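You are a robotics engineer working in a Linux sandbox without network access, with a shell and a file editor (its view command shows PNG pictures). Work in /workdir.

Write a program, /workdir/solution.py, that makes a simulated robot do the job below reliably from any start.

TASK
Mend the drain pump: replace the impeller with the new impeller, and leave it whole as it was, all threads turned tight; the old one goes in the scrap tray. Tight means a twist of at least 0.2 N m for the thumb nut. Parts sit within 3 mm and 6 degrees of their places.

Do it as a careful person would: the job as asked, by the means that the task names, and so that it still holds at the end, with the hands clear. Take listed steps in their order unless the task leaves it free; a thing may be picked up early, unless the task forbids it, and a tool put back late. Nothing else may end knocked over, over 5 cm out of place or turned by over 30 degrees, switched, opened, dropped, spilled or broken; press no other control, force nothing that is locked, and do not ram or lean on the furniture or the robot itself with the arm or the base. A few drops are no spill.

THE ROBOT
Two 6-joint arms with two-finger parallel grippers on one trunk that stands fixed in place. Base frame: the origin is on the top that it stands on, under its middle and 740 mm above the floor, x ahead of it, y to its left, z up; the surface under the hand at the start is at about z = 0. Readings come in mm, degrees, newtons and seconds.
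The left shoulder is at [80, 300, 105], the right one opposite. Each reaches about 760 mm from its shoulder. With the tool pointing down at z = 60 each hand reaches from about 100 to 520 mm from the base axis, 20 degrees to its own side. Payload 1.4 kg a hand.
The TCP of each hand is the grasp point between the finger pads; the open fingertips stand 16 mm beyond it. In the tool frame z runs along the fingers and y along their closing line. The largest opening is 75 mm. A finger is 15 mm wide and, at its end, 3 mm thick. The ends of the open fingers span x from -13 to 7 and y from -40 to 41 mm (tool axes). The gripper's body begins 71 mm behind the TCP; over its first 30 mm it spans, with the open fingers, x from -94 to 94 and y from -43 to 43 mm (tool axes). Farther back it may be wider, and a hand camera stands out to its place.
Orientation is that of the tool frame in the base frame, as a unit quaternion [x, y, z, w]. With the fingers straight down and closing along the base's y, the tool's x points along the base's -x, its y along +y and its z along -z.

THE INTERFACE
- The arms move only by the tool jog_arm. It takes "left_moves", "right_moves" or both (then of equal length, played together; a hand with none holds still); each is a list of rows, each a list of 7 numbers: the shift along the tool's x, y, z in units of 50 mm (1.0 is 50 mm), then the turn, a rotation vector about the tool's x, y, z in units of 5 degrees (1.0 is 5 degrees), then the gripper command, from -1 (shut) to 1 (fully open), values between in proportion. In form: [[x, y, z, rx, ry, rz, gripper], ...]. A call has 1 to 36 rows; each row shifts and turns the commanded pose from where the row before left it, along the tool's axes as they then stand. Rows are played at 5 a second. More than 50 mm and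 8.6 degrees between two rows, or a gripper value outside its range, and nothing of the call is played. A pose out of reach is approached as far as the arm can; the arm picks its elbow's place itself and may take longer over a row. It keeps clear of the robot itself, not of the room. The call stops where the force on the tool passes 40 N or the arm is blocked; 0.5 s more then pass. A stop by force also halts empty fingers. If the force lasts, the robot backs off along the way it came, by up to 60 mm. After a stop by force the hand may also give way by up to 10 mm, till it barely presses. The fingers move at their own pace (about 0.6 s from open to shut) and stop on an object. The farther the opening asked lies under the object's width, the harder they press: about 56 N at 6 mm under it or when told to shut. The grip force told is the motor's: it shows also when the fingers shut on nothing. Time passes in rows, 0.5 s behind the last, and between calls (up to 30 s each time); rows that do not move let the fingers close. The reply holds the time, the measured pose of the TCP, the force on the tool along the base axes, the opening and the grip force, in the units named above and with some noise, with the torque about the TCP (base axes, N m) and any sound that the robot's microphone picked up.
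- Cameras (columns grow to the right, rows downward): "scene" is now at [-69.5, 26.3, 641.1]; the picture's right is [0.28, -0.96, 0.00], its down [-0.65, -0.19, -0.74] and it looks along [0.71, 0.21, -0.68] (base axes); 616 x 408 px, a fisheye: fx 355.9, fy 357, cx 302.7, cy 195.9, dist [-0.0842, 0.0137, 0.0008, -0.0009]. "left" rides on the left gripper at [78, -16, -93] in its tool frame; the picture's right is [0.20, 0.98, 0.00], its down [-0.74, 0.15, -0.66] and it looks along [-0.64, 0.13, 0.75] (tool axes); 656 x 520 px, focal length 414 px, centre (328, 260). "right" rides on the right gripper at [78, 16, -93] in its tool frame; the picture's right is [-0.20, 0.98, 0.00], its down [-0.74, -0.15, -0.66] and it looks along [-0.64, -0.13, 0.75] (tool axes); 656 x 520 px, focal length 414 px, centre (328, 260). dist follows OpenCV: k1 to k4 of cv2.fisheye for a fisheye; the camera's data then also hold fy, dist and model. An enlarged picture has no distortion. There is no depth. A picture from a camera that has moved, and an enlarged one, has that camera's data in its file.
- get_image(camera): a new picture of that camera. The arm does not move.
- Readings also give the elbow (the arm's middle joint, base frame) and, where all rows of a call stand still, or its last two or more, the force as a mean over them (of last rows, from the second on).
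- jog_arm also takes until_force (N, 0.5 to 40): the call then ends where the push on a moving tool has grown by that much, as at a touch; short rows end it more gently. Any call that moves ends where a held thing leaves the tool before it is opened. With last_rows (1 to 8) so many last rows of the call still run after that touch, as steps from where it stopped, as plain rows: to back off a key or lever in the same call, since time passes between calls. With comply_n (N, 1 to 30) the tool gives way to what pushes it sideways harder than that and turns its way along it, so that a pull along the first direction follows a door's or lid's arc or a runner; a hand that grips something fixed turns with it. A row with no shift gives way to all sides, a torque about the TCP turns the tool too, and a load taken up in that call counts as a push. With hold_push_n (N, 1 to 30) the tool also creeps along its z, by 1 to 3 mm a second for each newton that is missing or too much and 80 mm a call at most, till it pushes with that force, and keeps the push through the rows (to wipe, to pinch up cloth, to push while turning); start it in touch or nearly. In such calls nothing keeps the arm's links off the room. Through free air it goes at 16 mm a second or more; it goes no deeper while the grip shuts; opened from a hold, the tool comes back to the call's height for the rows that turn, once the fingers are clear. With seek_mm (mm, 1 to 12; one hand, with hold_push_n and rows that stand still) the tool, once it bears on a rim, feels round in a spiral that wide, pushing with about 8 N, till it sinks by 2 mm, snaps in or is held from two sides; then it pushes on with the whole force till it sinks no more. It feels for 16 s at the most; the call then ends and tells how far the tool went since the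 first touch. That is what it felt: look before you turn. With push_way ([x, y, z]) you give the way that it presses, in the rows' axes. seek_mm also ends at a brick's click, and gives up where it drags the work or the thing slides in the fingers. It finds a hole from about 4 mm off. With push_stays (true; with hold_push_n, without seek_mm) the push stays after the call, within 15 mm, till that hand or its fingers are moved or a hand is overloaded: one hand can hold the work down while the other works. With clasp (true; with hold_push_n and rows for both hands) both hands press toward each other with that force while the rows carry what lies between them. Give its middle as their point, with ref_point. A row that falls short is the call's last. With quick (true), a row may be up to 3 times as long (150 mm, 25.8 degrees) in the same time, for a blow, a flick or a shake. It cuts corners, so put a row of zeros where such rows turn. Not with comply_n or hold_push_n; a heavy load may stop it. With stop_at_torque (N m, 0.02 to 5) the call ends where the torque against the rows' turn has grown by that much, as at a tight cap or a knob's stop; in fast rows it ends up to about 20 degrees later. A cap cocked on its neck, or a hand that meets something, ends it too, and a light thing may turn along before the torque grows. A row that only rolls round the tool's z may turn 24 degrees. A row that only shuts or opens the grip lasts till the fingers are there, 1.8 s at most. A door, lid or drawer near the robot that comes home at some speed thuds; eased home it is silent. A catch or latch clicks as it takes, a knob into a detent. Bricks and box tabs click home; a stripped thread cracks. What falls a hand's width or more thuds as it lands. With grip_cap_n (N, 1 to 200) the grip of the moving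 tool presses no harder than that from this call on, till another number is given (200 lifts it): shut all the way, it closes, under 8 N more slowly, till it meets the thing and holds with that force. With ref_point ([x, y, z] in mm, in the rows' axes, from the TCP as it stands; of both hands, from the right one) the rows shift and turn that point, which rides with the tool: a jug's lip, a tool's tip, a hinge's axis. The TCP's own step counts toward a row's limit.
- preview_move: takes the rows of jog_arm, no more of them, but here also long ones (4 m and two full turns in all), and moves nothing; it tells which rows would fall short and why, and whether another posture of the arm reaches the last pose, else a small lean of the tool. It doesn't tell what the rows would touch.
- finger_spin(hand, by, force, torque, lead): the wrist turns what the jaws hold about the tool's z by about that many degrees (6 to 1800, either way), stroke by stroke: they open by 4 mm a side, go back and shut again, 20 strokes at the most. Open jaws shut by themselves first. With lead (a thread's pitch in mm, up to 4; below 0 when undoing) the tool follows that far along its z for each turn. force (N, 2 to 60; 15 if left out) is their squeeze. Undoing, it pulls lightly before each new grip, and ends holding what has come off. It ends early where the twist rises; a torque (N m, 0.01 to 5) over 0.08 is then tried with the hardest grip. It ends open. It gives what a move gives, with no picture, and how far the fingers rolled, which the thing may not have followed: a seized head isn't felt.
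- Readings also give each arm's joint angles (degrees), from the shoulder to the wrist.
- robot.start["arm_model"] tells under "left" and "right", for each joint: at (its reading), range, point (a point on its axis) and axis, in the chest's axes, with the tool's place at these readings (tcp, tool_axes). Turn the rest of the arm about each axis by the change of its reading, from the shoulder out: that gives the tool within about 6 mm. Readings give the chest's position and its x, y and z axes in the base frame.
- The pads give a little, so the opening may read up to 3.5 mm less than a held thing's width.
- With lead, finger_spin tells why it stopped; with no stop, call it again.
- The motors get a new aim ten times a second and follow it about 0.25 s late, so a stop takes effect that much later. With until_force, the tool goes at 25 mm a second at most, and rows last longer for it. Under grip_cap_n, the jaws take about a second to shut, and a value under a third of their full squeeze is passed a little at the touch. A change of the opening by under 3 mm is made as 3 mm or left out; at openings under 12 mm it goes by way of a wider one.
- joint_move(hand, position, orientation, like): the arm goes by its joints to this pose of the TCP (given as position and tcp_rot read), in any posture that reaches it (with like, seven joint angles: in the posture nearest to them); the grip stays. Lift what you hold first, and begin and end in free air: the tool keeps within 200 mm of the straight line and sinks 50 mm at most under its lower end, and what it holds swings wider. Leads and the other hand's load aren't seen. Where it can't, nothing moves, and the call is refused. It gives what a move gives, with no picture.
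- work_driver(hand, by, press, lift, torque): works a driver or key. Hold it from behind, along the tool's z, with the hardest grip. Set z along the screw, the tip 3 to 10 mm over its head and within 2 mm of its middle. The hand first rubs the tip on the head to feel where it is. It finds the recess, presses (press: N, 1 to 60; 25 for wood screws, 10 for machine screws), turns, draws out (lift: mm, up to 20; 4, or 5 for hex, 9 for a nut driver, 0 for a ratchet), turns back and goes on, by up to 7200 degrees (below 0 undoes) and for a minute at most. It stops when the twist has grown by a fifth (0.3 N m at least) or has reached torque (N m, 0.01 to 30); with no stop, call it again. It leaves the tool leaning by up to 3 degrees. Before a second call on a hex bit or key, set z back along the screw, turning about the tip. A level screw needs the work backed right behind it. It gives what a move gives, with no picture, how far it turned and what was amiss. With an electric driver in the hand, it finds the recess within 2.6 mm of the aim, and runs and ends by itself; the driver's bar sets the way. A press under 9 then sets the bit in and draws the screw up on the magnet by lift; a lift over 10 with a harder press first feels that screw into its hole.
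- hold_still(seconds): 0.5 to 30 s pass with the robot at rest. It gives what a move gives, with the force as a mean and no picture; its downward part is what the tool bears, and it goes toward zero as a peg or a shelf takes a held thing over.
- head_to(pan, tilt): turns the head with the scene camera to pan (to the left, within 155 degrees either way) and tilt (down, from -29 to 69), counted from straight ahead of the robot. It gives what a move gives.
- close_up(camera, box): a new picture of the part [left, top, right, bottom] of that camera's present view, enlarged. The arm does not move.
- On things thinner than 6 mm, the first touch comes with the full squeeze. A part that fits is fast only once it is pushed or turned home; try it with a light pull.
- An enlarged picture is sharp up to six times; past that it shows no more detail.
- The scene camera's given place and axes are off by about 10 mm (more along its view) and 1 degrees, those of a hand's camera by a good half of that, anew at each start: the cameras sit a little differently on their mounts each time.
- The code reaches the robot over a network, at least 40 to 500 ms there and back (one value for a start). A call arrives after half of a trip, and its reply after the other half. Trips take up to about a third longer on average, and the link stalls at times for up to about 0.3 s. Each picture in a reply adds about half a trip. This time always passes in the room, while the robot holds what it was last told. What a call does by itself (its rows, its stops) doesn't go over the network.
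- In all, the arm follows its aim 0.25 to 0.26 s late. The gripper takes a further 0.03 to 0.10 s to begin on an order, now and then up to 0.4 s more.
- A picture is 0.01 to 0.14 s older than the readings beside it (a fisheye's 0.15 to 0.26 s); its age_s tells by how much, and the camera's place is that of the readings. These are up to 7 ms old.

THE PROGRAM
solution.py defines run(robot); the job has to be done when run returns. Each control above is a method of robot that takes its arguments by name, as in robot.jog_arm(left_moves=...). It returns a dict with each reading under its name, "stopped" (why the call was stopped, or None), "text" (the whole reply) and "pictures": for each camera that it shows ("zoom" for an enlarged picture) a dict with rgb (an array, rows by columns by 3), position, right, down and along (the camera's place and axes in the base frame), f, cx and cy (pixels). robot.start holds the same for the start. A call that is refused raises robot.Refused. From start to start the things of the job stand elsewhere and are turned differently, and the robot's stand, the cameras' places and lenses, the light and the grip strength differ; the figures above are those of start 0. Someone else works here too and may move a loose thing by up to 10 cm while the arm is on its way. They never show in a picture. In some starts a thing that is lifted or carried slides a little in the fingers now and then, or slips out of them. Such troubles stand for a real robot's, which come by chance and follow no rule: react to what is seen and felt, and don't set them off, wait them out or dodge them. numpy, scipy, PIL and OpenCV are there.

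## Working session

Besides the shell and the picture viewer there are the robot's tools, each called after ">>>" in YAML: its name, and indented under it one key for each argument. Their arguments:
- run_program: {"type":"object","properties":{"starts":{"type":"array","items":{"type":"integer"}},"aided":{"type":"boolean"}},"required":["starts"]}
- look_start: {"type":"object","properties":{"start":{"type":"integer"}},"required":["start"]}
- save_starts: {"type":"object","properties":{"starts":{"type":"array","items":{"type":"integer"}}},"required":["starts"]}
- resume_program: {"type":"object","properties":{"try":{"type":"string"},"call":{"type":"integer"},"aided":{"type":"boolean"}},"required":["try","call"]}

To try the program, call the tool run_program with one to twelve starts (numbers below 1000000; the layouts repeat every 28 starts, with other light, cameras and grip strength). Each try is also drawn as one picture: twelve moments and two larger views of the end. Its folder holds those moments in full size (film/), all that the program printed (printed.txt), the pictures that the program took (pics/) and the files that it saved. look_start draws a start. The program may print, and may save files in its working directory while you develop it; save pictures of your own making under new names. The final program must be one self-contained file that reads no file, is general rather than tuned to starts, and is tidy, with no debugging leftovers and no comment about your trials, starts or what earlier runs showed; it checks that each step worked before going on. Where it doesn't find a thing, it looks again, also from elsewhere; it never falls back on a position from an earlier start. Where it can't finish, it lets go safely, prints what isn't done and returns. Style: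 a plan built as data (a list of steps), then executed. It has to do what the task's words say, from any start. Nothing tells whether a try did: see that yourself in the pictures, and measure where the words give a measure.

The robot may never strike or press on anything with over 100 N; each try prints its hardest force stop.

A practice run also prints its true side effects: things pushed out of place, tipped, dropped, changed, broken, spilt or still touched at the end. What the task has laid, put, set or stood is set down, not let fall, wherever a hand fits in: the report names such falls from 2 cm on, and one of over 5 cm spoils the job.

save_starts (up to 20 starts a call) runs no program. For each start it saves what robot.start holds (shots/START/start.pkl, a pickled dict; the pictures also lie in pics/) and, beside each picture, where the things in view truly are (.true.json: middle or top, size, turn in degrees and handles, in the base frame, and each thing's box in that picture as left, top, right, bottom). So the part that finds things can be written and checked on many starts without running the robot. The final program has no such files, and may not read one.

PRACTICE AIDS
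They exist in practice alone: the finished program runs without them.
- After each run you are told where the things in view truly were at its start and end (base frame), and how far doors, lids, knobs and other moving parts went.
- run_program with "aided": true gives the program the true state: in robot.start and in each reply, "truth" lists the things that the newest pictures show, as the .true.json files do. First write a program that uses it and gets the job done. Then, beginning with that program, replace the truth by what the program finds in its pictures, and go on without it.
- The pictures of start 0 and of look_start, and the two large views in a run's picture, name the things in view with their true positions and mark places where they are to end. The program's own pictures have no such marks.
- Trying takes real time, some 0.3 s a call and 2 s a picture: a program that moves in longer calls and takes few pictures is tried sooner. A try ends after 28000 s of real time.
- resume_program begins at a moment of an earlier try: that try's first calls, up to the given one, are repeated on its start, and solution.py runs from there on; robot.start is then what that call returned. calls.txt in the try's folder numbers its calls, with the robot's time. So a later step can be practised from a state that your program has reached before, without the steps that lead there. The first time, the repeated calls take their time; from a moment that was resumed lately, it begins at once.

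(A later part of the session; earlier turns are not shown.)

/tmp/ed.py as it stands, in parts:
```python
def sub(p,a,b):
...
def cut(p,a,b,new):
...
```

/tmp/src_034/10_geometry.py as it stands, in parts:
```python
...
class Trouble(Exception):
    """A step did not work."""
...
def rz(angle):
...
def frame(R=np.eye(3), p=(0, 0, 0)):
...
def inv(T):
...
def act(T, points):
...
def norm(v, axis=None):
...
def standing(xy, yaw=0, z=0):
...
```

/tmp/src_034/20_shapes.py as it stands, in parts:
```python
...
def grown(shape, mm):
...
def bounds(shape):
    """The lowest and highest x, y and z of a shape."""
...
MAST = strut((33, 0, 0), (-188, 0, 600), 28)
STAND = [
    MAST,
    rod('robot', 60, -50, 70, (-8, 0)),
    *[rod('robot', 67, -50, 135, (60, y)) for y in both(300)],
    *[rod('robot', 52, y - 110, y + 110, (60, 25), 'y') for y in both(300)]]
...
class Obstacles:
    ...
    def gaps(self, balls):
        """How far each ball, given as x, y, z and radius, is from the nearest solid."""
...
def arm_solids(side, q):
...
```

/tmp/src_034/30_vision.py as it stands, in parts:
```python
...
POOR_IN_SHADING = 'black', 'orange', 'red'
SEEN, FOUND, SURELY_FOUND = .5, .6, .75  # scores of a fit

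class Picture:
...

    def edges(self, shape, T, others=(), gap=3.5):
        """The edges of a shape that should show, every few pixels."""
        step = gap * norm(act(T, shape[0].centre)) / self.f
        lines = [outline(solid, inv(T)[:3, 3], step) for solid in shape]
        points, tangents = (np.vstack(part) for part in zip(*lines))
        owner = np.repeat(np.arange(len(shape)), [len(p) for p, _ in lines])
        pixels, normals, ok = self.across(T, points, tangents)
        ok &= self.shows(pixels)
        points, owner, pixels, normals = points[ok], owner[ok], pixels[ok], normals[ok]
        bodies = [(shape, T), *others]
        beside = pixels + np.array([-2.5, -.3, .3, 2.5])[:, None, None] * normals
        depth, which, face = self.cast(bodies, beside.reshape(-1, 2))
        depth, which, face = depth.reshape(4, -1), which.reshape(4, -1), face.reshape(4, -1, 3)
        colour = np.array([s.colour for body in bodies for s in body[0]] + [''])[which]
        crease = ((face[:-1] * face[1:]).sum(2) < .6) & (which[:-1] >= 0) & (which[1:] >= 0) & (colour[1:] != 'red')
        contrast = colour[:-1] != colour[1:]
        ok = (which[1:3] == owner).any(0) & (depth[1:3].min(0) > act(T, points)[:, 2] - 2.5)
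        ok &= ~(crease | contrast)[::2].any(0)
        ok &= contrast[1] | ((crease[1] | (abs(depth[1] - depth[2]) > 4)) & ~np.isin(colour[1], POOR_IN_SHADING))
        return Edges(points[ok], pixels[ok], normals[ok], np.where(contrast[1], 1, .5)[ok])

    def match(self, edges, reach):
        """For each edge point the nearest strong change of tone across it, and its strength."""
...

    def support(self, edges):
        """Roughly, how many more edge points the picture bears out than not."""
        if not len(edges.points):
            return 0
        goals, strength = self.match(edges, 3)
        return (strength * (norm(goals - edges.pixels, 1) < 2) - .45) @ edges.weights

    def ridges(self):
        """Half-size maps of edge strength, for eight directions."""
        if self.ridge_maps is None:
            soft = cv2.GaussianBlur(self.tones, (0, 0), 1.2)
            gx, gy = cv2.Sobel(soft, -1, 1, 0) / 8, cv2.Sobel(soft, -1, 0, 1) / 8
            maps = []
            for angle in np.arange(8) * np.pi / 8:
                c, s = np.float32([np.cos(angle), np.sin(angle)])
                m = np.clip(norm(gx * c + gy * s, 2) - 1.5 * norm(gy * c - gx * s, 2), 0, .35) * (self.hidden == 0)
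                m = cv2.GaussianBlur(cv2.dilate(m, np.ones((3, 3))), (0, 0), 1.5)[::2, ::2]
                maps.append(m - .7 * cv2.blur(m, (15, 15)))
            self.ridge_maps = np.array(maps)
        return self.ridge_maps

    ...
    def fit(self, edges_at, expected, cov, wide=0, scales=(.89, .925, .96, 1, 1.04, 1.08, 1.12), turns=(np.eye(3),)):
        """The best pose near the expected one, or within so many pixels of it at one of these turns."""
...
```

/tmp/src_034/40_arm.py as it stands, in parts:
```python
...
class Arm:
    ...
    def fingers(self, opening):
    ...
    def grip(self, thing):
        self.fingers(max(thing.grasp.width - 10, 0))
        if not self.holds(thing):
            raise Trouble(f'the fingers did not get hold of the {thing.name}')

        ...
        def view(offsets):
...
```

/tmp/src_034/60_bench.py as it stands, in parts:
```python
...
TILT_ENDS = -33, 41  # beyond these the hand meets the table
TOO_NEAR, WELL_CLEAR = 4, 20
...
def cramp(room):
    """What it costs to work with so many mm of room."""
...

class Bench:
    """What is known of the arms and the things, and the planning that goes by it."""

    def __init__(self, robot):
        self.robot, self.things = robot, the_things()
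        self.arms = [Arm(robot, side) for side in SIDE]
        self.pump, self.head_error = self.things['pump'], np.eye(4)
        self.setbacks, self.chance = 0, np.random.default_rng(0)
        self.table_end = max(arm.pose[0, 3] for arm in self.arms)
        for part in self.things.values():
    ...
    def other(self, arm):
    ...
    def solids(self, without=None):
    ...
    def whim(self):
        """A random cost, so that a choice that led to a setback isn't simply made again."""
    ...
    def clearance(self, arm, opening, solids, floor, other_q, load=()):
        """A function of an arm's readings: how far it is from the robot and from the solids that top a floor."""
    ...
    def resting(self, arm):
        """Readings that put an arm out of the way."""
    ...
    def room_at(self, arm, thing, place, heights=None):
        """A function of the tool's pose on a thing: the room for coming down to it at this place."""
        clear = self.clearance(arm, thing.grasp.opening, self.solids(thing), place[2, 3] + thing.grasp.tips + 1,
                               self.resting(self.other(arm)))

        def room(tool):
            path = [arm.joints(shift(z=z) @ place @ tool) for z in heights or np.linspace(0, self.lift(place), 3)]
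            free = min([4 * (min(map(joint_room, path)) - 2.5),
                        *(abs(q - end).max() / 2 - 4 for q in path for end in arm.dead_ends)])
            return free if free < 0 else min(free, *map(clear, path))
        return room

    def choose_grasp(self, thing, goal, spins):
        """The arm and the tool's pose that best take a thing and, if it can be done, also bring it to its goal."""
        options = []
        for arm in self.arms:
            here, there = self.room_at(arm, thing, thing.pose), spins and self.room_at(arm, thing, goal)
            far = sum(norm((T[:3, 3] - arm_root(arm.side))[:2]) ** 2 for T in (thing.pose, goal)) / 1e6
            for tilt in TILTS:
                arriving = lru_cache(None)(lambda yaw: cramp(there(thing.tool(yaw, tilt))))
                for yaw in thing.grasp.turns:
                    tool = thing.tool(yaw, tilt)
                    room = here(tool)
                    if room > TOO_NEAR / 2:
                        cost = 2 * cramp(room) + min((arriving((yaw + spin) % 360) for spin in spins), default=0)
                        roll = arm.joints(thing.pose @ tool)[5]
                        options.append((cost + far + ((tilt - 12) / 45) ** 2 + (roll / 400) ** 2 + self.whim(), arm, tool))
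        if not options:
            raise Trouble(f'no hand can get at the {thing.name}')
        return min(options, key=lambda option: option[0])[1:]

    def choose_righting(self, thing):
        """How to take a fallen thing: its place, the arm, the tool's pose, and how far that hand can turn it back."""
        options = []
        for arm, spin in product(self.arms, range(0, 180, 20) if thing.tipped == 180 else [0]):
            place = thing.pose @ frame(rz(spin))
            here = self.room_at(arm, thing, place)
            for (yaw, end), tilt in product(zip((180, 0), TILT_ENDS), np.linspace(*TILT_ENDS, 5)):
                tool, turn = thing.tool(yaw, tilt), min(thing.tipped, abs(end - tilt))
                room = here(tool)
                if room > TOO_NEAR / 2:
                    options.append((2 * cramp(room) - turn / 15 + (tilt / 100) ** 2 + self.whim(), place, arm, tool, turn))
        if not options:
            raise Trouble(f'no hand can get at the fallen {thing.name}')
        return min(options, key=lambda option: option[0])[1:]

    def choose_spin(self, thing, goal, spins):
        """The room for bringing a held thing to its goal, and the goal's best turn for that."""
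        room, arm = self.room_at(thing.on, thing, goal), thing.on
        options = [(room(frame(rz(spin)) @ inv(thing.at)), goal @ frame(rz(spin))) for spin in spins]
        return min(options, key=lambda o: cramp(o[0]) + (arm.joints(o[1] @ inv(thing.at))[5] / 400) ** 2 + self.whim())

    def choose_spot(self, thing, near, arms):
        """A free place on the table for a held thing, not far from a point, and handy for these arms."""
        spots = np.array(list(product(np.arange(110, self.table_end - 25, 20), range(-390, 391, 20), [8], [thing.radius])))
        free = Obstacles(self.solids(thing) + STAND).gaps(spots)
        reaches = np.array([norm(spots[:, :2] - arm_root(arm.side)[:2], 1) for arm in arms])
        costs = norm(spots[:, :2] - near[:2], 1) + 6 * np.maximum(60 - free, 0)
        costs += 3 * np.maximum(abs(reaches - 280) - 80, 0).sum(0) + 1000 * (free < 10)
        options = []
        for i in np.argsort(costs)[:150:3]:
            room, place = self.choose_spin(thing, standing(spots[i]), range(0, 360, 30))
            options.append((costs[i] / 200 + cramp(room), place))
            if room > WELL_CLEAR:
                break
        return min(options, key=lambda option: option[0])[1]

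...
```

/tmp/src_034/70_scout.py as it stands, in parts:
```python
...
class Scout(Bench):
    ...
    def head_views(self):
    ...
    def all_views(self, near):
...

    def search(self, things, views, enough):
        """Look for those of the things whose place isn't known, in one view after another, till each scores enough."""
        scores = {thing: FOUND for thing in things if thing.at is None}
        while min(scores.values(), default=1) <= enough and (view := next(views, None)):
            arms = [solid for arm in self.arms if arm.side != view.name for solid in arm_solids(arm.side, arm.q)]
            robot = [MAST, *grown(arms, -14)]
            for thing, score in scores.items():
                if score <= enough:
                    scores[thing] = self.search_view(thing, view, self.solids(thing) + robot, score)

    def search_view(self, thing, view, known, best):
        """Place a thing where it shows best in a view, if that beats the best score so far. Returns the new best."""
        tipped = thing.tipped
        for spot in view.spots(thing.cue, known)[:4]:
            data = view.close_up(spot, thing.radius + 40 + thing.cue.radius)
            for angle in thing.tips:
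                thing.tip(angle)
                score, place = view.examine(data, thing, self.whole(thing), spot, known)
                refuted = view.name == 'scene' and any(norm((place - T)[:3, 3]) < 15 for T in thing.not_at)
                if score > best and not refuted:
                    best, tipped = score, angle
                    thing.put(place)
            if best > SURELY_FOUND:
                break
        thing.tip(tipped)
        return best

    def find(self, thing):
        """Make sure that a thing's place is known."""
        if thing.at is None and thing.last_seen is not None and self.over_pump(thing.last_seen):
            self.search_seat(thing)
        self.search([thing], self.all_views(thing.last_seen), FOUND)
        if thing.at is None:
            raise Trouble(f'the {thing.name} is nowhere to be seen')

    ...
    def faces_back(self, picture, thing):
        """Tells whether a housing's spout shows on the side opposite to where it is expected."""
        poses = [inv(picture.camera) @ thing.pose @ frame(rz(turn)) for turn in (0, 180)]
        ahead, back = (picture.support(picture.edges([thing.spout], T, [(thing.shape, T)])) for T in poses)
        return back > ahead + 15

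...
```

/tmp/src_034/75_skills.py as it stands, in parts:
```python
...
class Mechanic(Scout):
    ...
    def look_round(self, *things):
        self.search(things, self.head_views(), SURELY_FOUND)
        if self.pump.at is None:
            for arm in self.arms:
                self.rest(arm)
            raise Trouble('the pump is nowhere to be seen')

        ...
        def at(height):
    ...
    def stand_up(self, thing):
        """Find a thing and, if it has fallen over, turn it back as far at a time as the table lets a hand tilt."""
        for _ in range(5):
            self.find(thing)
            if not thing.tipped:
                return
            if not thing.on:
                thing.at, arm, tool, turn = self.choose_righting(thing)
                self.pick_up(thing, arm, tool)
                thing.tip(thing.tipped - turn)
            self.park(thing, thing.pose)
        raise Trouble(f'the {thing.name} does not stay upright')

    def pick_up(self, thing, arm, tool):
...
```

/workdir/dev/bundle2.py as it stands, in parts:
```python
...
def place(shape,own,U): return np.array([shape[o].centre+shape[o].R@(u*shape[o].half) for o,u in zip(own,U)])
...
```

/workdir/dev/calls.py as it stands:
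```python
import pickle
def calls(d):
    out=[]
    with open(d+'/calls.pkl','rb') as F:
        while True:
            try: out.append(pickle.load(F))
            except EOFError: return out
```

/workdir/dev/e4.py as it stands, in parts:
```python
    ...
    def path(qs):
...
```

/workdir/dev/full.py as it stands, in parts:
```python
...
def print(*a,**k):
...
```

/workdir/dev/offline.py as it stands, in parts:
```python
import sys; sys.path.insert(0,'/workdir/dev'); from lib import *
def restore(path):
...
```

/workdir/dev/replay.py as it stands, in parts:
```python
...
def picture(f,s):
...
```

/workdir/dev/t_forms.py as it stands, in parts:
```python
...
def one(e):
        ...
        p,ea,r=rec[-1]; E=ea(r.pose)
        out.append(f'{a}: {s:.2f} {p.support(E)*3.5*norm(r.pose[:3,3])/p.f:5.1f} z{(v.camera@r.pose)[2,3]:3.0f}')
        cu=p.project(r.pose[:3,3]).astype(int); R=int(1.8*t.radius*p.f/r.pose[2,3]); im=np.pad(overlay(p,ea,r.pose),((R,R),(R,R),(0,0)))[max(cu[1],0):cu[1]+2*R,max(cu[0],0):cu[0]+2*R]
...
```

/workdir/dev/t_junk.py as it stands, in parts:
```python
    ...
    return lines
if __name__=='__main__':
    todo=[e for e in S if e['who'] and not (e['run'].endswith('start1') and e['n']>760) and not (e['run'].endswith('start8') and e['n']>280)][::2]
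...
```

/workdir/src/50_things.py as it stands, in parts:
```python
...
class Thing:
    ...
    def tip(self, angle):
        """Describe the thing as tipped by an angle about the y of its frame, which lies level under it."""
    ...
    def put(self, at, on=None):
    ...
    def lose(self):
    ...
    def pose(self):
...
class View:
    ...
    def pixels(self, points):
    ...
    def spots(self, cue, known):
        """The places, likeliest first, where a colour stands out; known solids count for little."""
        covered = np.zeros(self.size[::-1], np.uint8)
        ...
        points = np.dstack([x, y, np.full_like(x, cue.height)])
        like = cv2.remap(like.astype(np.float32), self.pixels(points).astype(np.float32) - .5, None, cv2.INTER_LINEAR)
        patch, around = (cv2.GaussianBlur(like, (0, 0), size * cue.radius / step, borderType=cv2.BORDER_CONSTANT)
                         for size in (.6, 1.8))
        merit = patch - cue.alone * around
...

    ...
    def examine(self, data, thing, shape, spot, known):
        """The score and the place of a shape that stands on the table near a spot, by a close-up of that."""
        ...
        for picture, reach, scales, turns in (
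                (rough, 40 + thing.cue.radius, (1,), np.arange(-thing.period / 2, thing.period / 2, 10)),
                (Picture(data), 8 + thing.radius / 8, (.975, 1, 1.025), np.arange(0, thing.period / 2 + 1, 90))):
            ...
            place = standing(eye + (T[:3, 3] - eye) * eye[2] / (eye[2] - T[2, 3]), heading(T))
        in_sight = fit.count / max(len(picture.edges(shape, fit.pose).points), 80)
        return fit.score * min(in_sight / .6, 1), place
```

```bash
cd /workdir && PYTHONPATH=dev python - <<'EOF'
from ed import *
f='src/50_things.py'
sub(f,'''        like = cv2.remap(like.astype(np.float32), self.pixels(points).astype(np.float32) - .5, None, cv2.INTER_LINEAR)
''','''        like = cv2.remap(like.astype(np.float32), self.pixels(points).astype(np.float32) - .5, None, cv2.INTER_LINEAR)
        like *= self.camera[2, 3] - cue.height > .35 * norm(points - self.camera[:3, 3], 2)
''')
sub(f,'''"""The places, likeliest first, where a colour stands out; known solids count for little."""''',
'''"""The places, likeliest first, where a colour stands out; known solids count little, grazing sights not."""''')
sub(f,'''                (rough, 40 + thing.cue.radius, (1,),''','''                (rough, min(40 + thing.cue.radius, 1.5 * thing.radius), (1,),''')
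sub(f,'''        in_sight = fit.count /''','''        if thing.falls:
            # A wrong side up can fit as well as the right one, but explains less of the picture.
            borne_out = picture.support(picture.edges(shape, fit.pose, others), .35) * norm(away) / picture.f
            return .35 + borne_out / (16 * thing.radius), place
        in_sight = fit.count /''')
f='src/30_vision.py'
cut(f,'    def support(self, edges):','    def ridges(self):','''    def support(self, edges, chance=.45):
        """How many pixels' length of the edges the picture bears out, beyond the share that chance would."""
        if not len(edges.points):
            return 0
        goals, strength = self.match(edges, 3)
        return EDGE_GAP * (strength * (norm(goals - edges.pixels, 1) < 2) - chance) @ edges.weights

''')
sub(f,"def edges(self, shape, T, others=(), gap=3.5):","def edges(self, shape, T, others=()):")
sub(f,"step = gap * norm","step = EDGE_GAP * norm")
sub(f,"SEEN, FOUND, SURELY_FOUND =","EDGE_GAP = 3.5  # pixels\nSEEN, FOUND, SURELY_FOUND =")
f='src/70_scout.py'
sub(f,"return back > ahead + 15","return back > ahead + 52")
EOF
grep -n "gap=" -r src dev/*.py | head; sed -n '/def support/,/def ridges/p' src/30_vision.py
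sed -i "s/{p.support(E)\*3.5\*norm(r.pose\[:3,3\])\/p.f:5.1f}/{r.score:.2f}/" dev/t_forms.py
OMP_NUM_THREADS=1 timeout 560 python dev/t_forms.py dev/searchset.pkl | sed -E 's/ z *-?[0-9]+//g; s/^_?start//'
```

```text
dev/bundle.py:13:            e=edges([(model(D,v[3]),T)],0,v[0],v[1],gap=3); d,w=find(v[0],e,reach); e['goal']=e['uv']+d[:,None]*e['n']; e['w']=w*e['weight']; es.append(e)
dev/bundle2.py:17:            pic,fn,T=v[:3]; sh=fn(mk(x)); e=pic.edges(sh,T,gap=2.5); goals,st=pic.match(e,reach); st=st*e.weights
dev/vis1.py:50:def edges(bodies,index,pic,mask=None,gap=4.):
    def support(self, edges, chance=.45):
        """How many pixels' length of the edges the picture bears out, beyond the share that chance would."""
        if not len(edges.points):
            return 0
        goals, strength = self.match(edges, 3)
        return EDGE_GAP * (strength * (norm(goals - edges.pixels, 1) < 2) - chance) @ edges.weights

    def ridges(self):
0 133 l nut tilt 86 far 331 no spot
0 149 s nut tilt 90 far 644 rank 0 real 1 | 0: 0.41 0.30 | 44: 0.63 0.55 | 90: 0.78 0.66 | 180: 0.42 0.31
1 133 r nut tilt 180 far 188 rank 0 real 0 | 0: 0.56 0.51 | 44: 0.47 0.37 | 90: 0.34 0.27 | 180: 0.69 0.61
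1 139 r nut tilt 180 far 338 rank 0 real 1 | 0: 0.68 0.69 | 44: 0.52 0.40 | 90: 0.43 0.33 | 180: 0.80 0.61
1 148 l ler tilt 0 far 206 rank 0 real 1 | 0: 0.68 0.64 | 106: 0.37 0.31 | 127: 0.40 0.31 | 180: 0.39 0.31
1 171 l ler tilt 0 far 199 rank 1 real 0 | 0: 0.57 0.48 | 106: 0.40 0.35 | 127: 0.37 0.31 | 180: 0.30 0.22
1 178 r ler tilt 0 far 320 rank 0 real 1 | 0: 0.71 0.62 | 106: 0.42 0.35 | 127: 0.39 0.33 | 180: 0.39 0.35
1 232 l nut tilt 90 far 200 rank 0 real 0 | 0: 0.32 0.23 | 44: 0.40 0.29 | 90: 0.51 0.47 | 180: 0.30 0.20
1 237 l nut tilt 90 far 200 rank 0 real 0 | 0: 0.35 0.24 | 44: 0.35 0.26 | 90: 0.47 0.46 | 180: 0.34 0.24
1 244 r nut tilt 90 far 395 rank 0 real 0 | 0: 0.26 0.20 | 44: 0.34 0.26 | 90: 0.50 0.37 | 180: 0.26 0.19
1 251 s nut tilt 90 far 642 rank 0 real 1 | 0: 0.35 0.25 | 44: 0.43 0.37 | 90: 0.80 0.67 | 180: 0.45 0.33
1 284 l nut tilt 0 far 159 rank 0 real 0 | 0: 0.73 0.69 | 44: 0.35 0.28 | 90: 0.39 0.27 | 180: 0.55 0.46
1 292 r nut tilt 0 far 401 rank 0 real 0 | 0: 0.46 0.36 | 44: 0.31 0.20 | 90: 0.32 0.23 | 180: 0.33 0.25
1 299 s nut tilt 0 far 649 rank 0 real 1 | 0: 0.66 0.72 | 44: 0.51 0.50 | 90: 0.41 0.34 | 180: 0.60 0.60
1 324 r ler tilt 127 far 184 rank 0 real 1 | 0: 0.31 0.18 | 106: 0.31 0.21 | 127: 0.74 0.77 | 180: 0.28 0.20
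1 354 r ler tilt 127 far 202 rank 0 real 1 | 0: 0.36 0.27 | 106: 0.39 0.28 | 127: 0.77 0.88 | 180: 0.35 0.25
1 389 l ler tilt 127 far 187 rank 1 real 0 | 0: 0.21 0.13 | 106: 0.56 0.75 | 127: 0.53 0.79 | 180: 0.22 0.15
1 412 l nut tilt 0 far 190 rank 0 real 1 | 0: 0.78 0.79 | 44: 0.45 0.33 | 90: 0.52 0.44 | 180: 0.56 0.56
1 440 s ler tilt 127 far 635 rank 0 real 1 | 0: 0.36 0.25 | 106: 0.38 0.36 | 127: 0.76 0.76 | 180: 0.32 0.24
1 473 r ler tilt 127 far 199 rank 0 real 1 | 0: 0.34 0.25 | 106: 0.37 0.29 | 127: 0.73 0.83 | 180: 0.34 0.24
1 506 r ler tilt 127 far 175 rank 1 real 0 | 0: 0.26 0.18 | 106: 0.58 0.92 | 127: 0.65 0.99 | 180: 0.27 0.15
1 513 l ler tilt 127 far 318 rank 1 real 1 | 0: 0.31 0.19 | 106: 0.36 0.30 | 127: 0.64 0.79 | 180: 0.32 0.23
1 543 l ler tilt 127 far 204 rank 0 real 1 | 0: 0.34 0.22 | 106: 0.43 0.34 | 127: 0.78 0.85 | 180: 0.33 0.23
1 576 l ler tilt 127 far 202 rank 0 real 1 | 0: 0.36 0.29 | 106: 0.39 0.25 | 127: 0.72 0.87 | 180: 0.38 0.38
1 611 l ler tilt 0 far 203 rank 0 real 1 | 0: 0.78 0.90 | 106: 0.38 0.30 | 127: 0.39 0.28 | 180: 0.67 0.95
1 616 l ler tilt 0 far 174 rank 2 real 0 | 0: 0.66 0.57 | 106: 0.33 0.21 | 127: 0.32 0.25 | 180: 0.29 0.20
1 638 l ler tilt 0 far 206 rank 0 real 1 | 0: 0.78 0.71 | 106: 0.45 0.35 | 127: 0.50 0.63 | 180: 0.47 0.55
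1 659 l nut tilt 90 far 228 rank 0 real 0 | 0: 0.36 0.26 | 44: 0.34 0.24 | 90: 0.55 0.40 | 180: 0.37 0.29
1 665 l nut tilt 90 far 332 no spot
1 672 r nut tilt 90 far 426 rank 2 real 0 | 0: 0.36 0.28 | 44: 0.38 0.32 | 90: 0.45 0.38 | 180: 0.38 0.31
1 694 s nut tilt 90 far 669 rank 7 no zoom
1 700 s nut tilt 90 far 681 rank 0 no zoom
3 137 l nut tilt 180 far 202 rank 0 real 1 | 0: 0.64 0.62 | 44: 0.47 0.36 | 90: 0.42 0.34 | 180: 0.77 0.64
3 172 r nut tilt 90 far 195 rank 0 real 1 | 0: 0.34 0.25 | 44: 0.40 0.30 | 90: 0.50 0.63 | 180: 0.36 0.27
3 206 r nut tilt 90 far 194 rank 0 real 1 | 0: 0.39 0.35 | 44: 0.39 0.32 | 90: 0.55 0.62 | 180: 0.37 0.32
3 240 r nut tilt 0 far 158 rank 0 real 0 | 0: 0.75 0.79 | 44: 0.36 0.26 | 90: 0.44 0.30 | 180: 0.51 0.51
3 246 r nut tilt 0 far 368 rank 0 real 1 | 0: 0.77 0.77 | 44: 0.41 0.30 | 90: 0.46 0.38 | 180: 0.54 0.49
3 265 r ler tilt 0 far 195 rank 0 real 1 | 0: 0.65 0.60 | 106: 0.40 0.39 | 127: 0.43 0.34 | 180: 0.40 0.33
3 272 l ler tilt 0 far 316 no spot
3 279 r ler tilt 0 far 384 rank 0 real 1 | 0: 0.65 0.68 | 106: 0.39 0.39 | 127: 0.40 0.36 | 180: 0.28 0.18
3 324 l ler tilt 0 far 172 no spot
3 358 r ler tilt 0 far 203 rank 2 real 1 | 0: 0.83 0.96 | 106: 0.44 0.33 | 127: 0.42 0.37 | 180: 0.67 0.95
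3 367 r nut tilt 180 far 204 rank 0 real 1 | 0: 0.77 0.83 | 44: 0.52 0.42 | 90: 0.54 0.51 | 180: 0.81 0.71
3 387 r nut tilt 90 far 219 rank 0 real 0 | 0: 0.47 0.37 | 44: 0.43 0.32 | 90: 0.80 0.59 | 180: 0.47 0.32
3 394 l nut tilt 90 far 316 rank 0 real 1 | 0: 0.41 0.32 | 44: 0.43 0.37 | 90: 0.70 0.73 | 180: 0.37 0.26
3 433 r nut tilt 0 far 157 rank 0 real 0 | 0: 0.75 0.81 | 44: 0.38 0.30 | 90: 0.43 0.32 | 180: 0.55 0.50
3 452 r ler tilt 0 far 200 rank 0 real 0 | 0: 0.60 0.61 | 106: 0.36 0.27 | 127: 0.42 0.38 | 180: 0.33 0.22
3 458 r ler tilt 0 far 338 rank 0 real 1 | 0: 0.67 0.66 | 106: 0.40 0.32 | 127: 0.45 0.41 | 180: 0.30 0.20
3 480 l nut tilt 180 far 204 rank 0 real 1 | 0: 0.69 0.67 | 44: 0.47 0.40 | 90: 0.46 0.41 | 180: 0.73 0.56
4 135 r nut tilt 39 far 299 rank 0 real 1 | 0: 0.40 0.33 | 44: 0.57 0.58 | 90: 0.40 0.36 | 180: 0.38 0.27
8 140 l nut tilt 0 far 193 rank 0 real 1 | 0: 0.79 0.79 | 44: 0.49 0.41 | 90: 0.45 0.32 | 180: 0.59 0.54
8 162 r ler tilt 0 far 194 rank 0 real 0 | 0: 0.69 0.70 | 106: 0.36 0.31 | 127: 0.40 0.41 | 180: 0.34 0.27
8 186 l nut tilt 0 far 172 rank 0 real 1 | 0: 0.75 0.83 | 44: 0.44 0.39 | 90: 0.51 0.52 | 180: 0.55 0.55
8 207 r ler tilt 0 far 205 rank 0 real 1 | 0: 0.71 0.72 | 106: 0.40 0.36 | 127: 0.44 0.48 | 180: 0.47 0.51
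8 229 l nut tilt 165 far 224 rank 0 real 1 | 0: 0.50 0.37 | 44: 0.55 0.51 | 90: 0.53 0.48 | 180: 0.48 0.39
8 235 l nut tilt 165 far 375 rank 0 real 0 | 0: 0.38 0.27 | 44: 0.32 0.26 | 90: 0.35 0.28 | 180: 0.32 0.22
8 242 r nut tilt 165 far 342 rank 0 real 0 | 0: 0.41 0.28 | 44: 0.41 0.33 | 90: 0.45 0.36 | 180: 0.42 0.30
8 263 s nut tilt 165 far 658 rank 0 no zoom
8 269 s nut tilt 165 far 677 rank 0 no zoom
11 147 l nut tilt 180 far 212 rank 0 real 0 | 0: 0.58 0.52 | 44: 0.49 0.36 | 90: 0.44 0.31 | 180: 0.74 0.63
```

```bash
cd /workdir && for s in 1 3; do awk '/< choose_righting/{on=1; print} on&&/ sight score| measure score/{print "   ",$2,$3,$5,$7} /> let_go|^!!/{if(on)print; on=0}' runs/034_start$s/log.txt | cut -c1-150 | head -70 | tr '\n' ' ' | sed 's/  < choose/\n< choose/g'; echo; done
```

```text
< choose_righting [(array([140.,  20.,   0.]), 133), 'left', (array([11., -0., 19.]), 0), np.float64(74.0)]     206.1 sight 0.10 151     206.2 sight 0.78 153     208.1 sight 0.70 174     208.2 sight 0.70 174     210.1 sight 0.55 139     210.2 sight 0.57 136     214.1 measure 0.60 97     214.2 measure 0.66 110     217.1 measure 0.59 104     217.2 measure 0.63 102   > let_go first thumb nut  
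< choose_righting [(array([131.,  92.,   0.]), -123), 'left', (array([-5.,  0., 23.]), 180), np.float64(37.0)]     258.1 sight 0.28 135     258.2 sight 0.74 131     260.1 sight 0.71 151     260.2 sight 0.71 151     262.1 sight 0.71 175     262.2 sight 0.72 175     267.1 measure 0.64 129     267.2 measure 0.73 128     270.1 measure 0.68 128     270.2 measure 0.74 127   > let_go first thumb nut  
< choose_righting [(array([147., -52.,   0.]), 149), 'right', (array([ 5., -0., 27.]), 0), np.float64(37.0)]     328.1 sight 0.33 190     328.2 sight 0.87 186     330.1 sight 0.85 178     332.1 sight 0.65 180     332.2 sight 0.65 180     337.1 measure 0.70 135     337.2 measure 0.83 141     341.1 measure 0.81 137   > let_go new impeller  
< choose_righting [(array([142., -63.,   0.]), 27), 'left', (array([-1.,  0., 28.]), 180), np.float64(55.5)]     360.1 sight 0.95 92     362.1 sight 0.93 96     364.1 sight 0.91 98     371.1 measure 0.83 61     375.1 measure 0.90 60   > let_go new impeller  
< choose_righting [(array([118., -58.,   0.]), -119), 'right', (array([ 8., -0., 28.]), 0), np.float64(55.5)]     444.1 sight 0.36 144     444.2 sight 0.72 129     446.1 sight 0.74 174     446.2 sight 0.75 174     448.1 sight 0.74 224     448.2 sight 0.74 224     455.1 measure 0.68 183     455.2 measure 0.69 174     458.1 measure 0.75 181   > let_go new impeller  
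< choose_righting [(array([ 94., -82.,   0.]), 149), 'right', (array([-5.,  0., 27.]), 180), np.float64(37.0)]     477.1 sight 0.99 73     479.1 sight 0.97 84     481.1 sight 0.96 104     488.1 measure 0.97 58     491.1 measure 0.88 59   > let_go new impeller  
< choose_righting [(array([112., -71.,   0.]), 120), 'left', (array([ 5., -0., 27.]), 0), np.float64(37.0)]     517.1 sight 0.79 142     519.1 sight 0.86 170     521.1 sight 0.63 163     521.2 sight 0.63 164     525.1 measure 0.76 120     528.1 measure 0.86 124   > let_go new impeller  
< choose_righting [(array([ 95., -50.,   0.]), -180), 'left', (array([ 8., -0., 28.]), 0), np.float64(55.5)]     547.1 sight 0.62 120     547.2 sight 0.76 136 

< choose_righting [(array([163.,  -8.,   0.]), -85), 'right', (array([11., -0., 19.]), 0), np.float64(74.0)]     145.1 sight 0.15 156     145.2 sight 0.76 146     147.1 sight 0.77 177     149.1 sight 0.73 157     149.2 sight 0.73 157     154.1 measure 0.67 112     154.2 measure 0.70 121     157.1 measure 0.73 113     157.2 measure 0.72 110   > let_go first thumb nut  
< choose_righting [(array([292., -93.,   0.]), -62), 'right', (array([ 3.,  0., 24.]), 180), np.float64(74.0)]     179.1 sight 0.67 48     179.2 sight 0.67 48     181.1 sight 0.61 57     181.2 sight 0.61 57     183.1 sight 0.57 67     183.2 sight 0.57 67     188.1 measure 0.34 40     188.2 measure 0.45 50     188.3 measure 0.49 46 !! stand up first thumb nut: the first thumb nut is not in the fingers as it should be 
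< choose_righting [(array([ 306., -112.,    0.]), 120), 'right', (array([-5.,  0., 23.]), 180), np.float64(37.0)]     213.1 sight 0.32 133     213.2 sight 0.83 139     215.1 sight 0.73 157     215.2 sight 0.73 157     217.1 sight 0.72 179     217.2 sight 0.73 179     223.1 measure 0.68 133     223.2 measure 0.74 134     226.1 measure 0.67 128     226.2 measure 0.69 130   > let_go first thumb nut  
< choose_righting [(array([91., 65.,  0.]), -35), 'right', (array([11., -0., 26.]), 0), np.float64(74.0)]     329.1 sight 0.19 192     329.2 sight 0.82 197     331.1 sight 0.79 243     333.1 sight 0.78 235     338.1 measure 0.87 208     342.1 measure 0.78 207   > let_go new impeller  
< choose_righting [(array([147.,  58.,   0.]), 0), 'right', (array([-8.,  0., 23.]), 180), np.float64(18.5)]     402.1 sight 0.11 146     402.2 sight 0.80 143     404.1 sight 0.73 158     404.2 sight 0.73 158     406.1 sight 0.71 175     406.2 sight 0.71 175     413.1 measure 0.65 139     413.2 measure 0.66 140     417.1 measure 0.61 144     417.2 measure 0.65 146   > let_go first thumb nut  
```

```bash
cd /workdir && PYTHONPATH=dev python - <<'EOF'
from ed import *
f='src/70_scout.py'
cut(f,'    def search(self, things, views, enough):','    def search_view(','''    def search(self, things, views, easing=0):
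        """Look for things whose place isn't known till each shows well; each view eases what that takes."""
        scores, enough = {thing: FOUND for thing in things if thing.at is None}, SURELY_FOUND
        while min(scores.values(), default=1) <= enough and (view := next(views, None)):
            arms = [solid for arm in self.arms if arm.side != view.name for solid in arm_solids(arm.side, arm.q)]
            robot = [MAST, *grown(arms, -14)]
            for thing, score in scores.items():
                if score <= enough:
                    scores[thing] = self.search_view(thing, view, self.solids(thing) + robot, score)
            enough = max(enough - easing, FOUND)

''')
sub(f,"self.search([thing], self.all_views(thing.last_seen), FOUND)","self.search([thing], self.all_views(thing.last_seen), .04)")
sub('src/75_skills.py',"self.search(things, self.head_views(), SURELY_FOUND)","self.search(things, self.head_views())")
f='src/60_bench.py'
sub(f,'''        if not options:
            raise Trouble(f'no hand can get at the {thing.name}')
        return min(options, key=lambda option: option[0])[1:]
''','''        return cheapest_grasp(thing, options)
''')
sub(f,'''        if not options:
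            raise Trouble(f'no hand can get at the fallen {thing.name}')
        return min(options, key=lambda option: option[0])[1:]
''','''        return cheapest_grasp(thing, options)
''')
sub(f,'''class Bench:
''','''def cheapest_grasp(thing, options):
    """The best of the options, each led by its cost. With none, a thing on the table has to be looked for anew."""
    if options:
        return min(options, key=lambda option: option[0])[1:]
    if not thing.on:
        thing.lose()
    raise Trouble(f'no hand can get at the {thing.name}')


class Bench:
''')
sub(f,"6 * np.maximum(60 - free, 0)","6 * np.maximum((140 if thing.tipped else 60) - free, 0)")
EOF
cat > dev/t_right.py <<'EOF'
# offline: share of places round the pump where a fallen thing can be taken
import sys; sys.path.insert(0,'/workdir/dev')
from offline import *
from multiprocessing import Pool
def one(a):
    run,seed=a; rng=np.random.default_rng(seed); m=restore(f'/workdir/runs/{run}/step14.pkl'); t=m.things['first thumb nut']
    for arm in m.arms: arm.q=m.resting(arm)
    c=(m.pump.at[:2,3]+t.pose[:2,3])/2; t.put(None)
    while 1:
        p=c+rng.normal(0,70,2)
        if Obstacles([s for s in m.solids()+STAND if bounds([s])[2,0]<20 and bounds([s])[2,1]>6]).gaps(np.array([[*p,10,12]]))[0]>0 and p[0]<m.table_end: break
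    a=int(rng.choice([0,44,90,180])); t.tip(a); t.put(standing(p,rng.uniform(0,360)))
    try: r=m.choose_righting(t)[3] if a else (m.choose_grasp(t,t.pose,()) and 99)
    except Trouble: r=0
    return run,a,p.round(),act(inv(m.pump.at),[*p,0])[:2].round(),r
if __name__=='__main__':
    with Pool(2) as P: R=P.map(one,[(f'033_start{s}',k*100+s) for s in (14,34,35,36,43,45,5,58) for k in range(12)])
    for a in 0,44,90,180: print(a,sorted(int(r[4]) for r in R if r[1]==a))
    for r in R:
        if not r[4]: print(r)
EOF
OMP_NUM_THREADS=1 timeout 560 python dev/t_right.py
```

```text
0 [0, 99, 99, 99, 99, 99, 99, 99, 99, 99, 99, 99, 99, 99, 99, 99, 99, 99, 99, 99, 99, 99, 99, 99, 99, 99, 99]
44 [0, 0, 0, 0, 0, 0, 0, 0, 0, 0, 37, 37, 37, 44, 44, 44, 44, 44, 44, 44, 44, 44, 44, 44]
90 [0, 0, 0, 0, 0, 0, 0, 0, 0, 0, 0, 0, 0, 18, 18, 18, 37, 55, 55, 55, 74, 74, 74, 74]
180 [0, 0, 0, 0, 0, 0, 18, 55, 74, 74, 74, 74, 74, 74, 74, 74, 74, 74, 74, 74, 74]
('033_start14', 90, array([90.,  0.]), array([  51., -160.]), 0)
('033_start34', 180, array([221.,  99.]), array([ 50., -33.]), 0)
('033_start34', 90, array([197., 208.]), array([-59., -59.]), 0)
('033_start34', 44, array([244.,  22.]), array([127.,  -9.]), 0)
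('033_start34', 0, array([244.,  82.]), array([67., -9.]), 0)
('033_start35', 44, array([202.,  86.]), array([-37., -45.]), np.float64(0.0))
('033_start35', 180, array([189.,  22.]), array([ 27., -59.]), 0)
('033_start35', 180, array([188.,  69.]), array([-20., -59.]), np.float64(0.0))
('033_start36', 90, array([237., 164.]), array([-110.,  -16.]), np.float64(0.0))
('033_start36', 44, array([188., 112.]), array([-58., -66.]), np.float64(0.0))
('033_start36', 44, array([238., -37.]), array([ 91., -16.]), 0)
('033_start36', 44, array([160.,  35.]), array([ 18., -93.]), 0)
('033_start36', 44, array([204., 103.]), array([-49., -50.]), 0)
('033_start43', 90, array([149., -10.]), array([  10., -105.]), 0)
('033_start43', 90, array([213., 111.]), array([-110.,  -39.]), np.float64(0.0))
('033_start43', 44, array([219.,  37.]), array([-36., -35.]), 0)
('033_start45', 90, array([212., 136.]), array([-132.,   16.]), np.float64(0.0))
('033_start45', 90, array([212.,  49.]), array([-45.,  15.]), 0)
('033_start45', 44, array([265.,  -6.]), array([11., 67.]), 0)
('033_start45', 44, array([70., 33.]), array([ -31., -127.]), 0)
('033_start5', 90, array([185., 217.]), array([-68., -66.]), 0)
('033_start5', 180, array([202., 143.]), array([  6., -49.]), 0)
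('033_start5', 44, array([214., 104.]), array([ 45., -36.]), 0)
('033_start58', 180, array([194., 125.]), array([-78.,  -4.]), 0)
('033_start58', 90, array([133.,  57.]), array([-11., -65.]), np.float64(0.0))
('033_start58', 90, array([352., 100.]), array([-52., 154.]), 0)
('033_start58', 90, array([359.,   9.]), array([ 38., 161.]), 0)
('033_start58', 90, array([175., 135.]), array([-88., -23.]), 0)
('033_start58', 180, array([257., 127.]), array([-80.,  59.]), np.float64(0.0))
('033_start58', 90, array([345., 106.]), array([-59., 147.]), 0)
```

```bash
cd /workdir && cat > dev/slips.py <<'EOF'
# lists the moments at which a held thing left the fingers, and where things lay afterwards
import sys,glob; sys.path.insert(0,'/workdir/dev')
from calls import calls
for d in sorted(sum((glob.glob(f'/workdir/runs/{r}_start*') for r in sys.argv[1:]),[])):
    try: C=list(calls(d))
    except Exception: continue
    for i,(n,name,k,e) in enumerate(C):
        s=str(e.get('stopped'))
        if 'left the' in s or 'slip' in s or 'thud' in str(e.get('heard','')):
            h='left' if 'left_moves' in k else 'right'
            before=next((c[3]['truth'] for c in C[:i][::-1] if c[3].get('truth')),[]); after=[c[3]['truth'] for c in C[i+1:i+40] if c[3].get('truth')]
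            odd={(t['name'],tuple(t['centre']),t['tilt']) for T in after[:3] for t in T if 'centre' in t and not any(b['name']==t['name'] and abs(b['centre'][0]-t['centre'][0])+abs(b['centre'][1]-t['centre'][1])+abs(b['centre'][2]-t['centre'][2])<8 for b in before if 'centre' in b)}
            pump=[t['centre'] for t in before if 'pump' in t['name'] and 'centre' in t][:1]
            print(d[-12:],n,s[:60],e.get('heard'),'from',C[i-1][3].get(h+'_position'),'to',e.get(h+'_position'),'pump',pump,sorted(odd)[:3])
EOF
python dev/slips.py 027 030 031 032 033 | cut -c1-330
```

```text
/031_start13 270 stopped in row 4 (left hand): the held thing left the tool;  None from None to [265.7, 34.9, 180.1] pump [[200.0, -6.0, 164.0]] [('pump volute', (385.0, 25.0, 15.0), 0)]
/033_start41 203 stopped in row 4 (right hand): the held thing left the tool; None from None to [267.8, -24.9, 173.9] pump [[200.0, -6.0, 80.0]] []
/033_start41 493 stopped in row 5 (left hand): the held thing left the tool;  None from [317.2, 76.1, 24.2] to [316.6, 76.5, 47.3] pump [[200.0, -6.0, 80.0]] []
/033_start43 656 stopped in row 6 (left hand): the held thing left the tool;  None from [96.5, -149.4, 39.0] to [97.5, -150.6, 82.5] pump [[250.0, -5.0, 80.0]] []
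```

```bash
cd /workdir && PYTHONPATH=dev python - <<'EOF'
from ed import *
f='src/60_bench.py'
cut(f,'    def choose_righting(self, thing):','    def choose_spin(','''    def choose_righting(self, thing):
        """How to take a fallen thing: the arm, the tool's pose, the fingers' skew, and how far it can be turned back.

        Fingers that close askew to the axis of its fall can only bring it into the open.
        """
        options, tilts = [], np.linspace(*TILT_ENDS, 5)
        for arm in self.arms:
            here = self.room_at(arm, thing, thing.pose)
            for skew, (yaw, end), tilt in product(range(0, 180, 18), zip((180, 0), TILT_ENDS), tilts):
                tool, square = thing.tool(yaw + skew, tilt), skew == 0 or thing.tipped == 180
                room, turn = here(tool), square * min(thing.tipped, abs(end - tilt))
                if room > TOO_NEAR / 2:
                    cost = 2 * cramp(room) - turn / 15 - square + (skew % 90 > 0) / 3 + (tilt / 100) ** 2
                    options.append((cost + self.whim(), arm, tool, skew, turn))
        return cheapest_grasp(thing, options)

''')
sub(f,'''        clear = self.clearance(arm, thing.grasp.opening, self.solids(thing), place[2, 3] + thing.grasp.tips + 1,
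                               self.resting(self.other(arm)))
''','''        floor = place[2, 3] + max(thing.grasp.tips + 1, 6.5)
        clear = self.clearance(arm, thing.grasp.opening, self.solids(thing), floor, self.resting(self.other(arm)))
''')
f='src/75_skills.py'
sub(f,'''                thing.at, arm, tool, turn = self.choose_righting(thing)
                self.pick_up(thing, arm, tool)
                thing.tip(thing.tipped - turn)
''','''                arm, tool, skew, turn = self.choose_righting(thing)
                self.pick_up(thing, arm, tool)
                if turn:
                    thing.at = thing.at @ frame(rz(skew))
                    thing.tip(thing.tipped - turn)
''')
f='src/40_arm.py'
sub(f,'''        self.fingers(max(thing.grasp.width - 10, 0))
''','''        self.fingers(0 if thing.tipped else thing.grasp.width - 10)
        if thing.tipped:
            thing.grasp = thing.grasp._replace(width=max(self.width, 10))
''')
EOF
sed -i 's/r=m.choose_righting(t)\[3\] if a/r=m.choose_righting(t)[3]+1 if a/' dev/t_right.py; OMP_NUM_THREADS=1 timeout 560 python dev/t_right.py; cat dev/t_spots.py
```

```text
0 [0, 99, 99, 99, 99, 99, 99, 99, 99, 99, 99, 99, 99, 99, 99, 99, 99, 99, 99, 99, 99, 99, 99, 99, 99, 99, 99]
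44 [0, 1, 1, 1, 1, 1, 1, 1, 1, 1, 38, 38, 38, 45, 45, 45, 45, 45, 45, 45, 45, 45, 45, 45]
90 [0, 1, 1, 1, 1, 1, 1, 1, 1, 1, 1, 1, 1, 1, 19, 19, 38, 56, 56, 56, 75, 75, 75, 75]
180 [1, 19, 56, 75, 75, 75, 75, 75, 75, 75, 75, 75, 75, 75, 75, 75, 75, 75, 75, 75, 75]
('033_start34', 0, array([244.,  82.]), array([67., -9.]), 0)
('033_start45', 90, array([212.,  49.]), array([-45.,  15.]), 0)
('033_start45', 44, array([265.,  -6.]), array([11., 67.]), 0)
import sys,re; sys.path.insert(0,'/workdir/dev'); from lib import *
class Fake:
    def __init__(s,V): s.V=V
    def get_image(s,camera): return {'pictures':{'scene':s.V['scene']}}
    def close_up(s,camera,box): return {'pictures':{'zoom':s.zoom}}
TH=the_things(); NAMES={'pump':'pump volute','scrap tray':'scrap tray','leaflet':'pump leaflet','new impeller':'new impeller'}
WHOLE=BASE+moved(VOLUTE,shift(z=65))+moved(CHAMBER,shift(z=95))+moved(NUT,shift(STUD,0,125))+moved(NUT,shift(-STUD,0,125))
def truth(V):
    t={t['name']:t for t in V['truth']}; o={}
    for n,m in NAMES.items():
        if m in t: o[n]=standing(t[m]['centre'],t[m]['yaw'])@{'pump':shift(-6),'leaflet':shift(y=-96.5)}.get(n,np.eye(4))
    return o
if __name__=='__main__':
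  for s in eval(sys.argv[1]):
    V=pickle.load(open(f'dev/survey/{s}.pkl','rb'))['views'][0]; r=Fake(V); v=View(r,'scene'); tr=truth(V)
    known=[MAST]+grown(sum((arm_solids(k,q) for k,q in V['q'].items()),[]),-14); line=f'{s:2d}'
    for n in NAMES:
        if n not in tr: continue
        th=TH[n]; sp=v.spots(th.cue,known); shape=WHOLE if n=='pump' else th.shape
        c=act(tr[n],(0,52,0) if n=='leaflet' else (0,0,0))
        d=[norm((p-c)[:2]) for p in sp]; k=next((i for i,x in enumerate(d) if x<40+th.cue.radius),None)
        line+=f' | {n[:5]} {k}/{len(sp)}'
        if k is not None:
            line+=f' d{d[k]:.0f}'
            if len(sys.argv)>2:
                r.zoom=V['zooms'][NAMES[n]]; t0=time.time(); sc,P=v.examine(th,shape,sp[k],known); e=P[:2,3]-tr[n][:2,3]
                line+=f' s{sc:.2f} e{e[0]:.0f},{e[1]:.0f},{wrap(heading(P)-heading(tr[n]),th.period if n!='leaflet' else 360):.0f} {time.time()-t0:.0f}s'
        known=known+moved(shape,tr[n])
    print(line,flush=True)
```

```bash
cd /workdir && python - <<'EOF'
s=open('dev/t_spots.py').read()
s=s.replace("sc,P=v.examine(th,shape,sp[k],known)","sc,P=v.examine(r.zoom,th,shape,sp[k],known)")
open('dev/t_spots.py','w').write(s)
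EOF
(OMP_NUM_THREADS=1 timeout 560 python dev/t_spots.py "range(0,9)" x > /tmp/a.txt 2>&1 & OMP_NUM_THREADS=1 timeout 560 python dev/t_spots.py "range(9,18)" x > /tmp/b.txt 2>&1; wait); cat /tmp/a.txt /tmp/b.txt
```

```text
 0 | pump 0/3 d35 s0.82 e7,-1,-1 8s | scrap 0/1 d16 s0.80 e4,1,-1 4s | leafl 0/3 d48 s0.78 e11,-3,-0 2s | new i 0/40 d7 s0.68 e5,2,30 2s
 1 | pump 0/4 d43 s0.84 e2,5,1 8s | scrap 0/1 d5 s0.86 e5,3,1 4s | leafl 0/2 d53 s0.93 e9,4,1 2s | new i 0/28 d1 s0.67 e-1,3,-29 2s
 2 | pump 0/8 d38 s0.80 e-1,8,-0 8s | scrap 0/1 d14 s0.72 e-3,4,0 4s | leafl 0/2 d78 s0.83 e7,7,0 2s
 3 | pump 0/4 d30 s0.81 e4,1,0 8s | scrap 0/1 d15 s0.81 e3,-7,0 4s | leafl 0/3 d59 s0.89 e11,3,0 2s | new i 0/37 d4 s0.69 e-2,-5,-29 3s
 4 | pump 0/3 d28 s0.84 e11,-9,0 9s | scrap 0/1 d18 s0.71 e16,-21,-1 4s | leafl 0/3 d73 s0.98 e30,-14,0 2s | new i 0/32 d13 s0.76 e2,-18,-30 2s
 5 | pump 0/3 d31 s0.84 e4,0,1 8s | scrap 0/1 d8 s0.88 e5,3,0 4s | leafl 0/2 d55 s0.80 e5,6,1 2s | new i 0/34 d5 s0.71 e6,1,-29 2s
 6 | pump 0/5 d43 s0.87 e1,2,0 8s | scrap 0/1 d16 s0.92 e3,-6,0 4s | leafl 0/4 d52 s0.83 e13,-3,0 2s | new i 0/25 d4 s0.75 e1,5,30 2s
 7 | pump 0/7 d16 s0.86 e12,-19,-1 8s | scrap 0/1 d36 s0.80 e10,-15,-1 4s | leafl 0/2 d64 s0.79 e14,-20,-1 2s | new i 1/45 d17 s0.69 e13,-13,29 2s
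 8 | pump 0/2 d56 s0.81 e-16,7,0 8s | scrap 0/1 d11 s0.88 e-15,2,0 4s | leafl 0/4 d82 s0.75 e-11,5,1 2s | new i 0/40 d21 s0.69 e-19,3,-30 2s
 9 | pump 0/6 d30 s0.78 e-3,-6,-0 8s | scrap 0/1 d10 s0.77 e2,-1,-1 4s | new i 0/49 d10 s0.72 e-5,-6,-30 2s
10 | pump 0/5 d51 s0.79 e-33,-6,-0 8s | scrap 0/1 d16 s0.90 e-34,-7,-0 4s | leafl 0/3 d118 s0.93 e-30,-10,-1 2s | new i 0/43 d37 s0.74 e-32,-9,30 2s
11 | pump 0/5 d25 s0.83 e9,-12,0 8s | scrap 0/1 d33 s0.84 e11,-3,-0 4s | leafl 0/2 d92 s0.73 e9,-16,0 2s | new i 0/43 d9 s0.69 e9,-7,-30 2s
12 | pump 0/7 d44 s0.80 e-18,-5,0 8s | scrap 0/1 d27 s0.75 e-17,-5,-0 4s | leafl 1/2 d67 s0.81 e-17,-4,-0 2s | new i 0/32 d18 s0.67 e-17,-5,30 2s
13 | pump 0/7 d40 s0.81 e9,14,1 8s | scrap 0/1 d35 s0.81 e10,15,1 4s | leafl 1/3 d77 s0.83 e15,21,2 2s | new i 0/26 d12 s0.73 e10,13,-28 2s
14 | pump 0/4 d35 s0.79 e8,-0,1 8s | scrap 0/1 d15 s0.73 e10,-3,0 4s | leafl 0/2 d57 s0.91 e15,0,1 2s | new i 0/30 d7 s0.71 e11,-1,-29 2s
15 | pump 0/6 d30 s0.78 e4,4,0 8s | scrap 0/1 d15 s0.85 e5,-3,-1 4s | leafl 1/3 d21 s0.82 e13,6,-0 2s | new i 0/32 d4 s0.77 e0,-3,-29 2s
16 | pump 0/5 d22 s0.90 e12,-9,-0 8s | scrap 0/1 d44 s0.39 e11,-17,-0 3s | leafl 0/2 d77 s0.78 e22,-1,-0 2s | new i 1/33 d19 s0.76 e13,-13,-30 2s
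17 | pump 0/3 d28 s0.85 e10,-0,1 8s | scrap 0/1 d1 s0.92 e11,2,0 4s | leafl 0/2 d48 s0.77 e12,1,0 2s | new i 0/26 d14 s0.73 e12,-0,-30 2s
```

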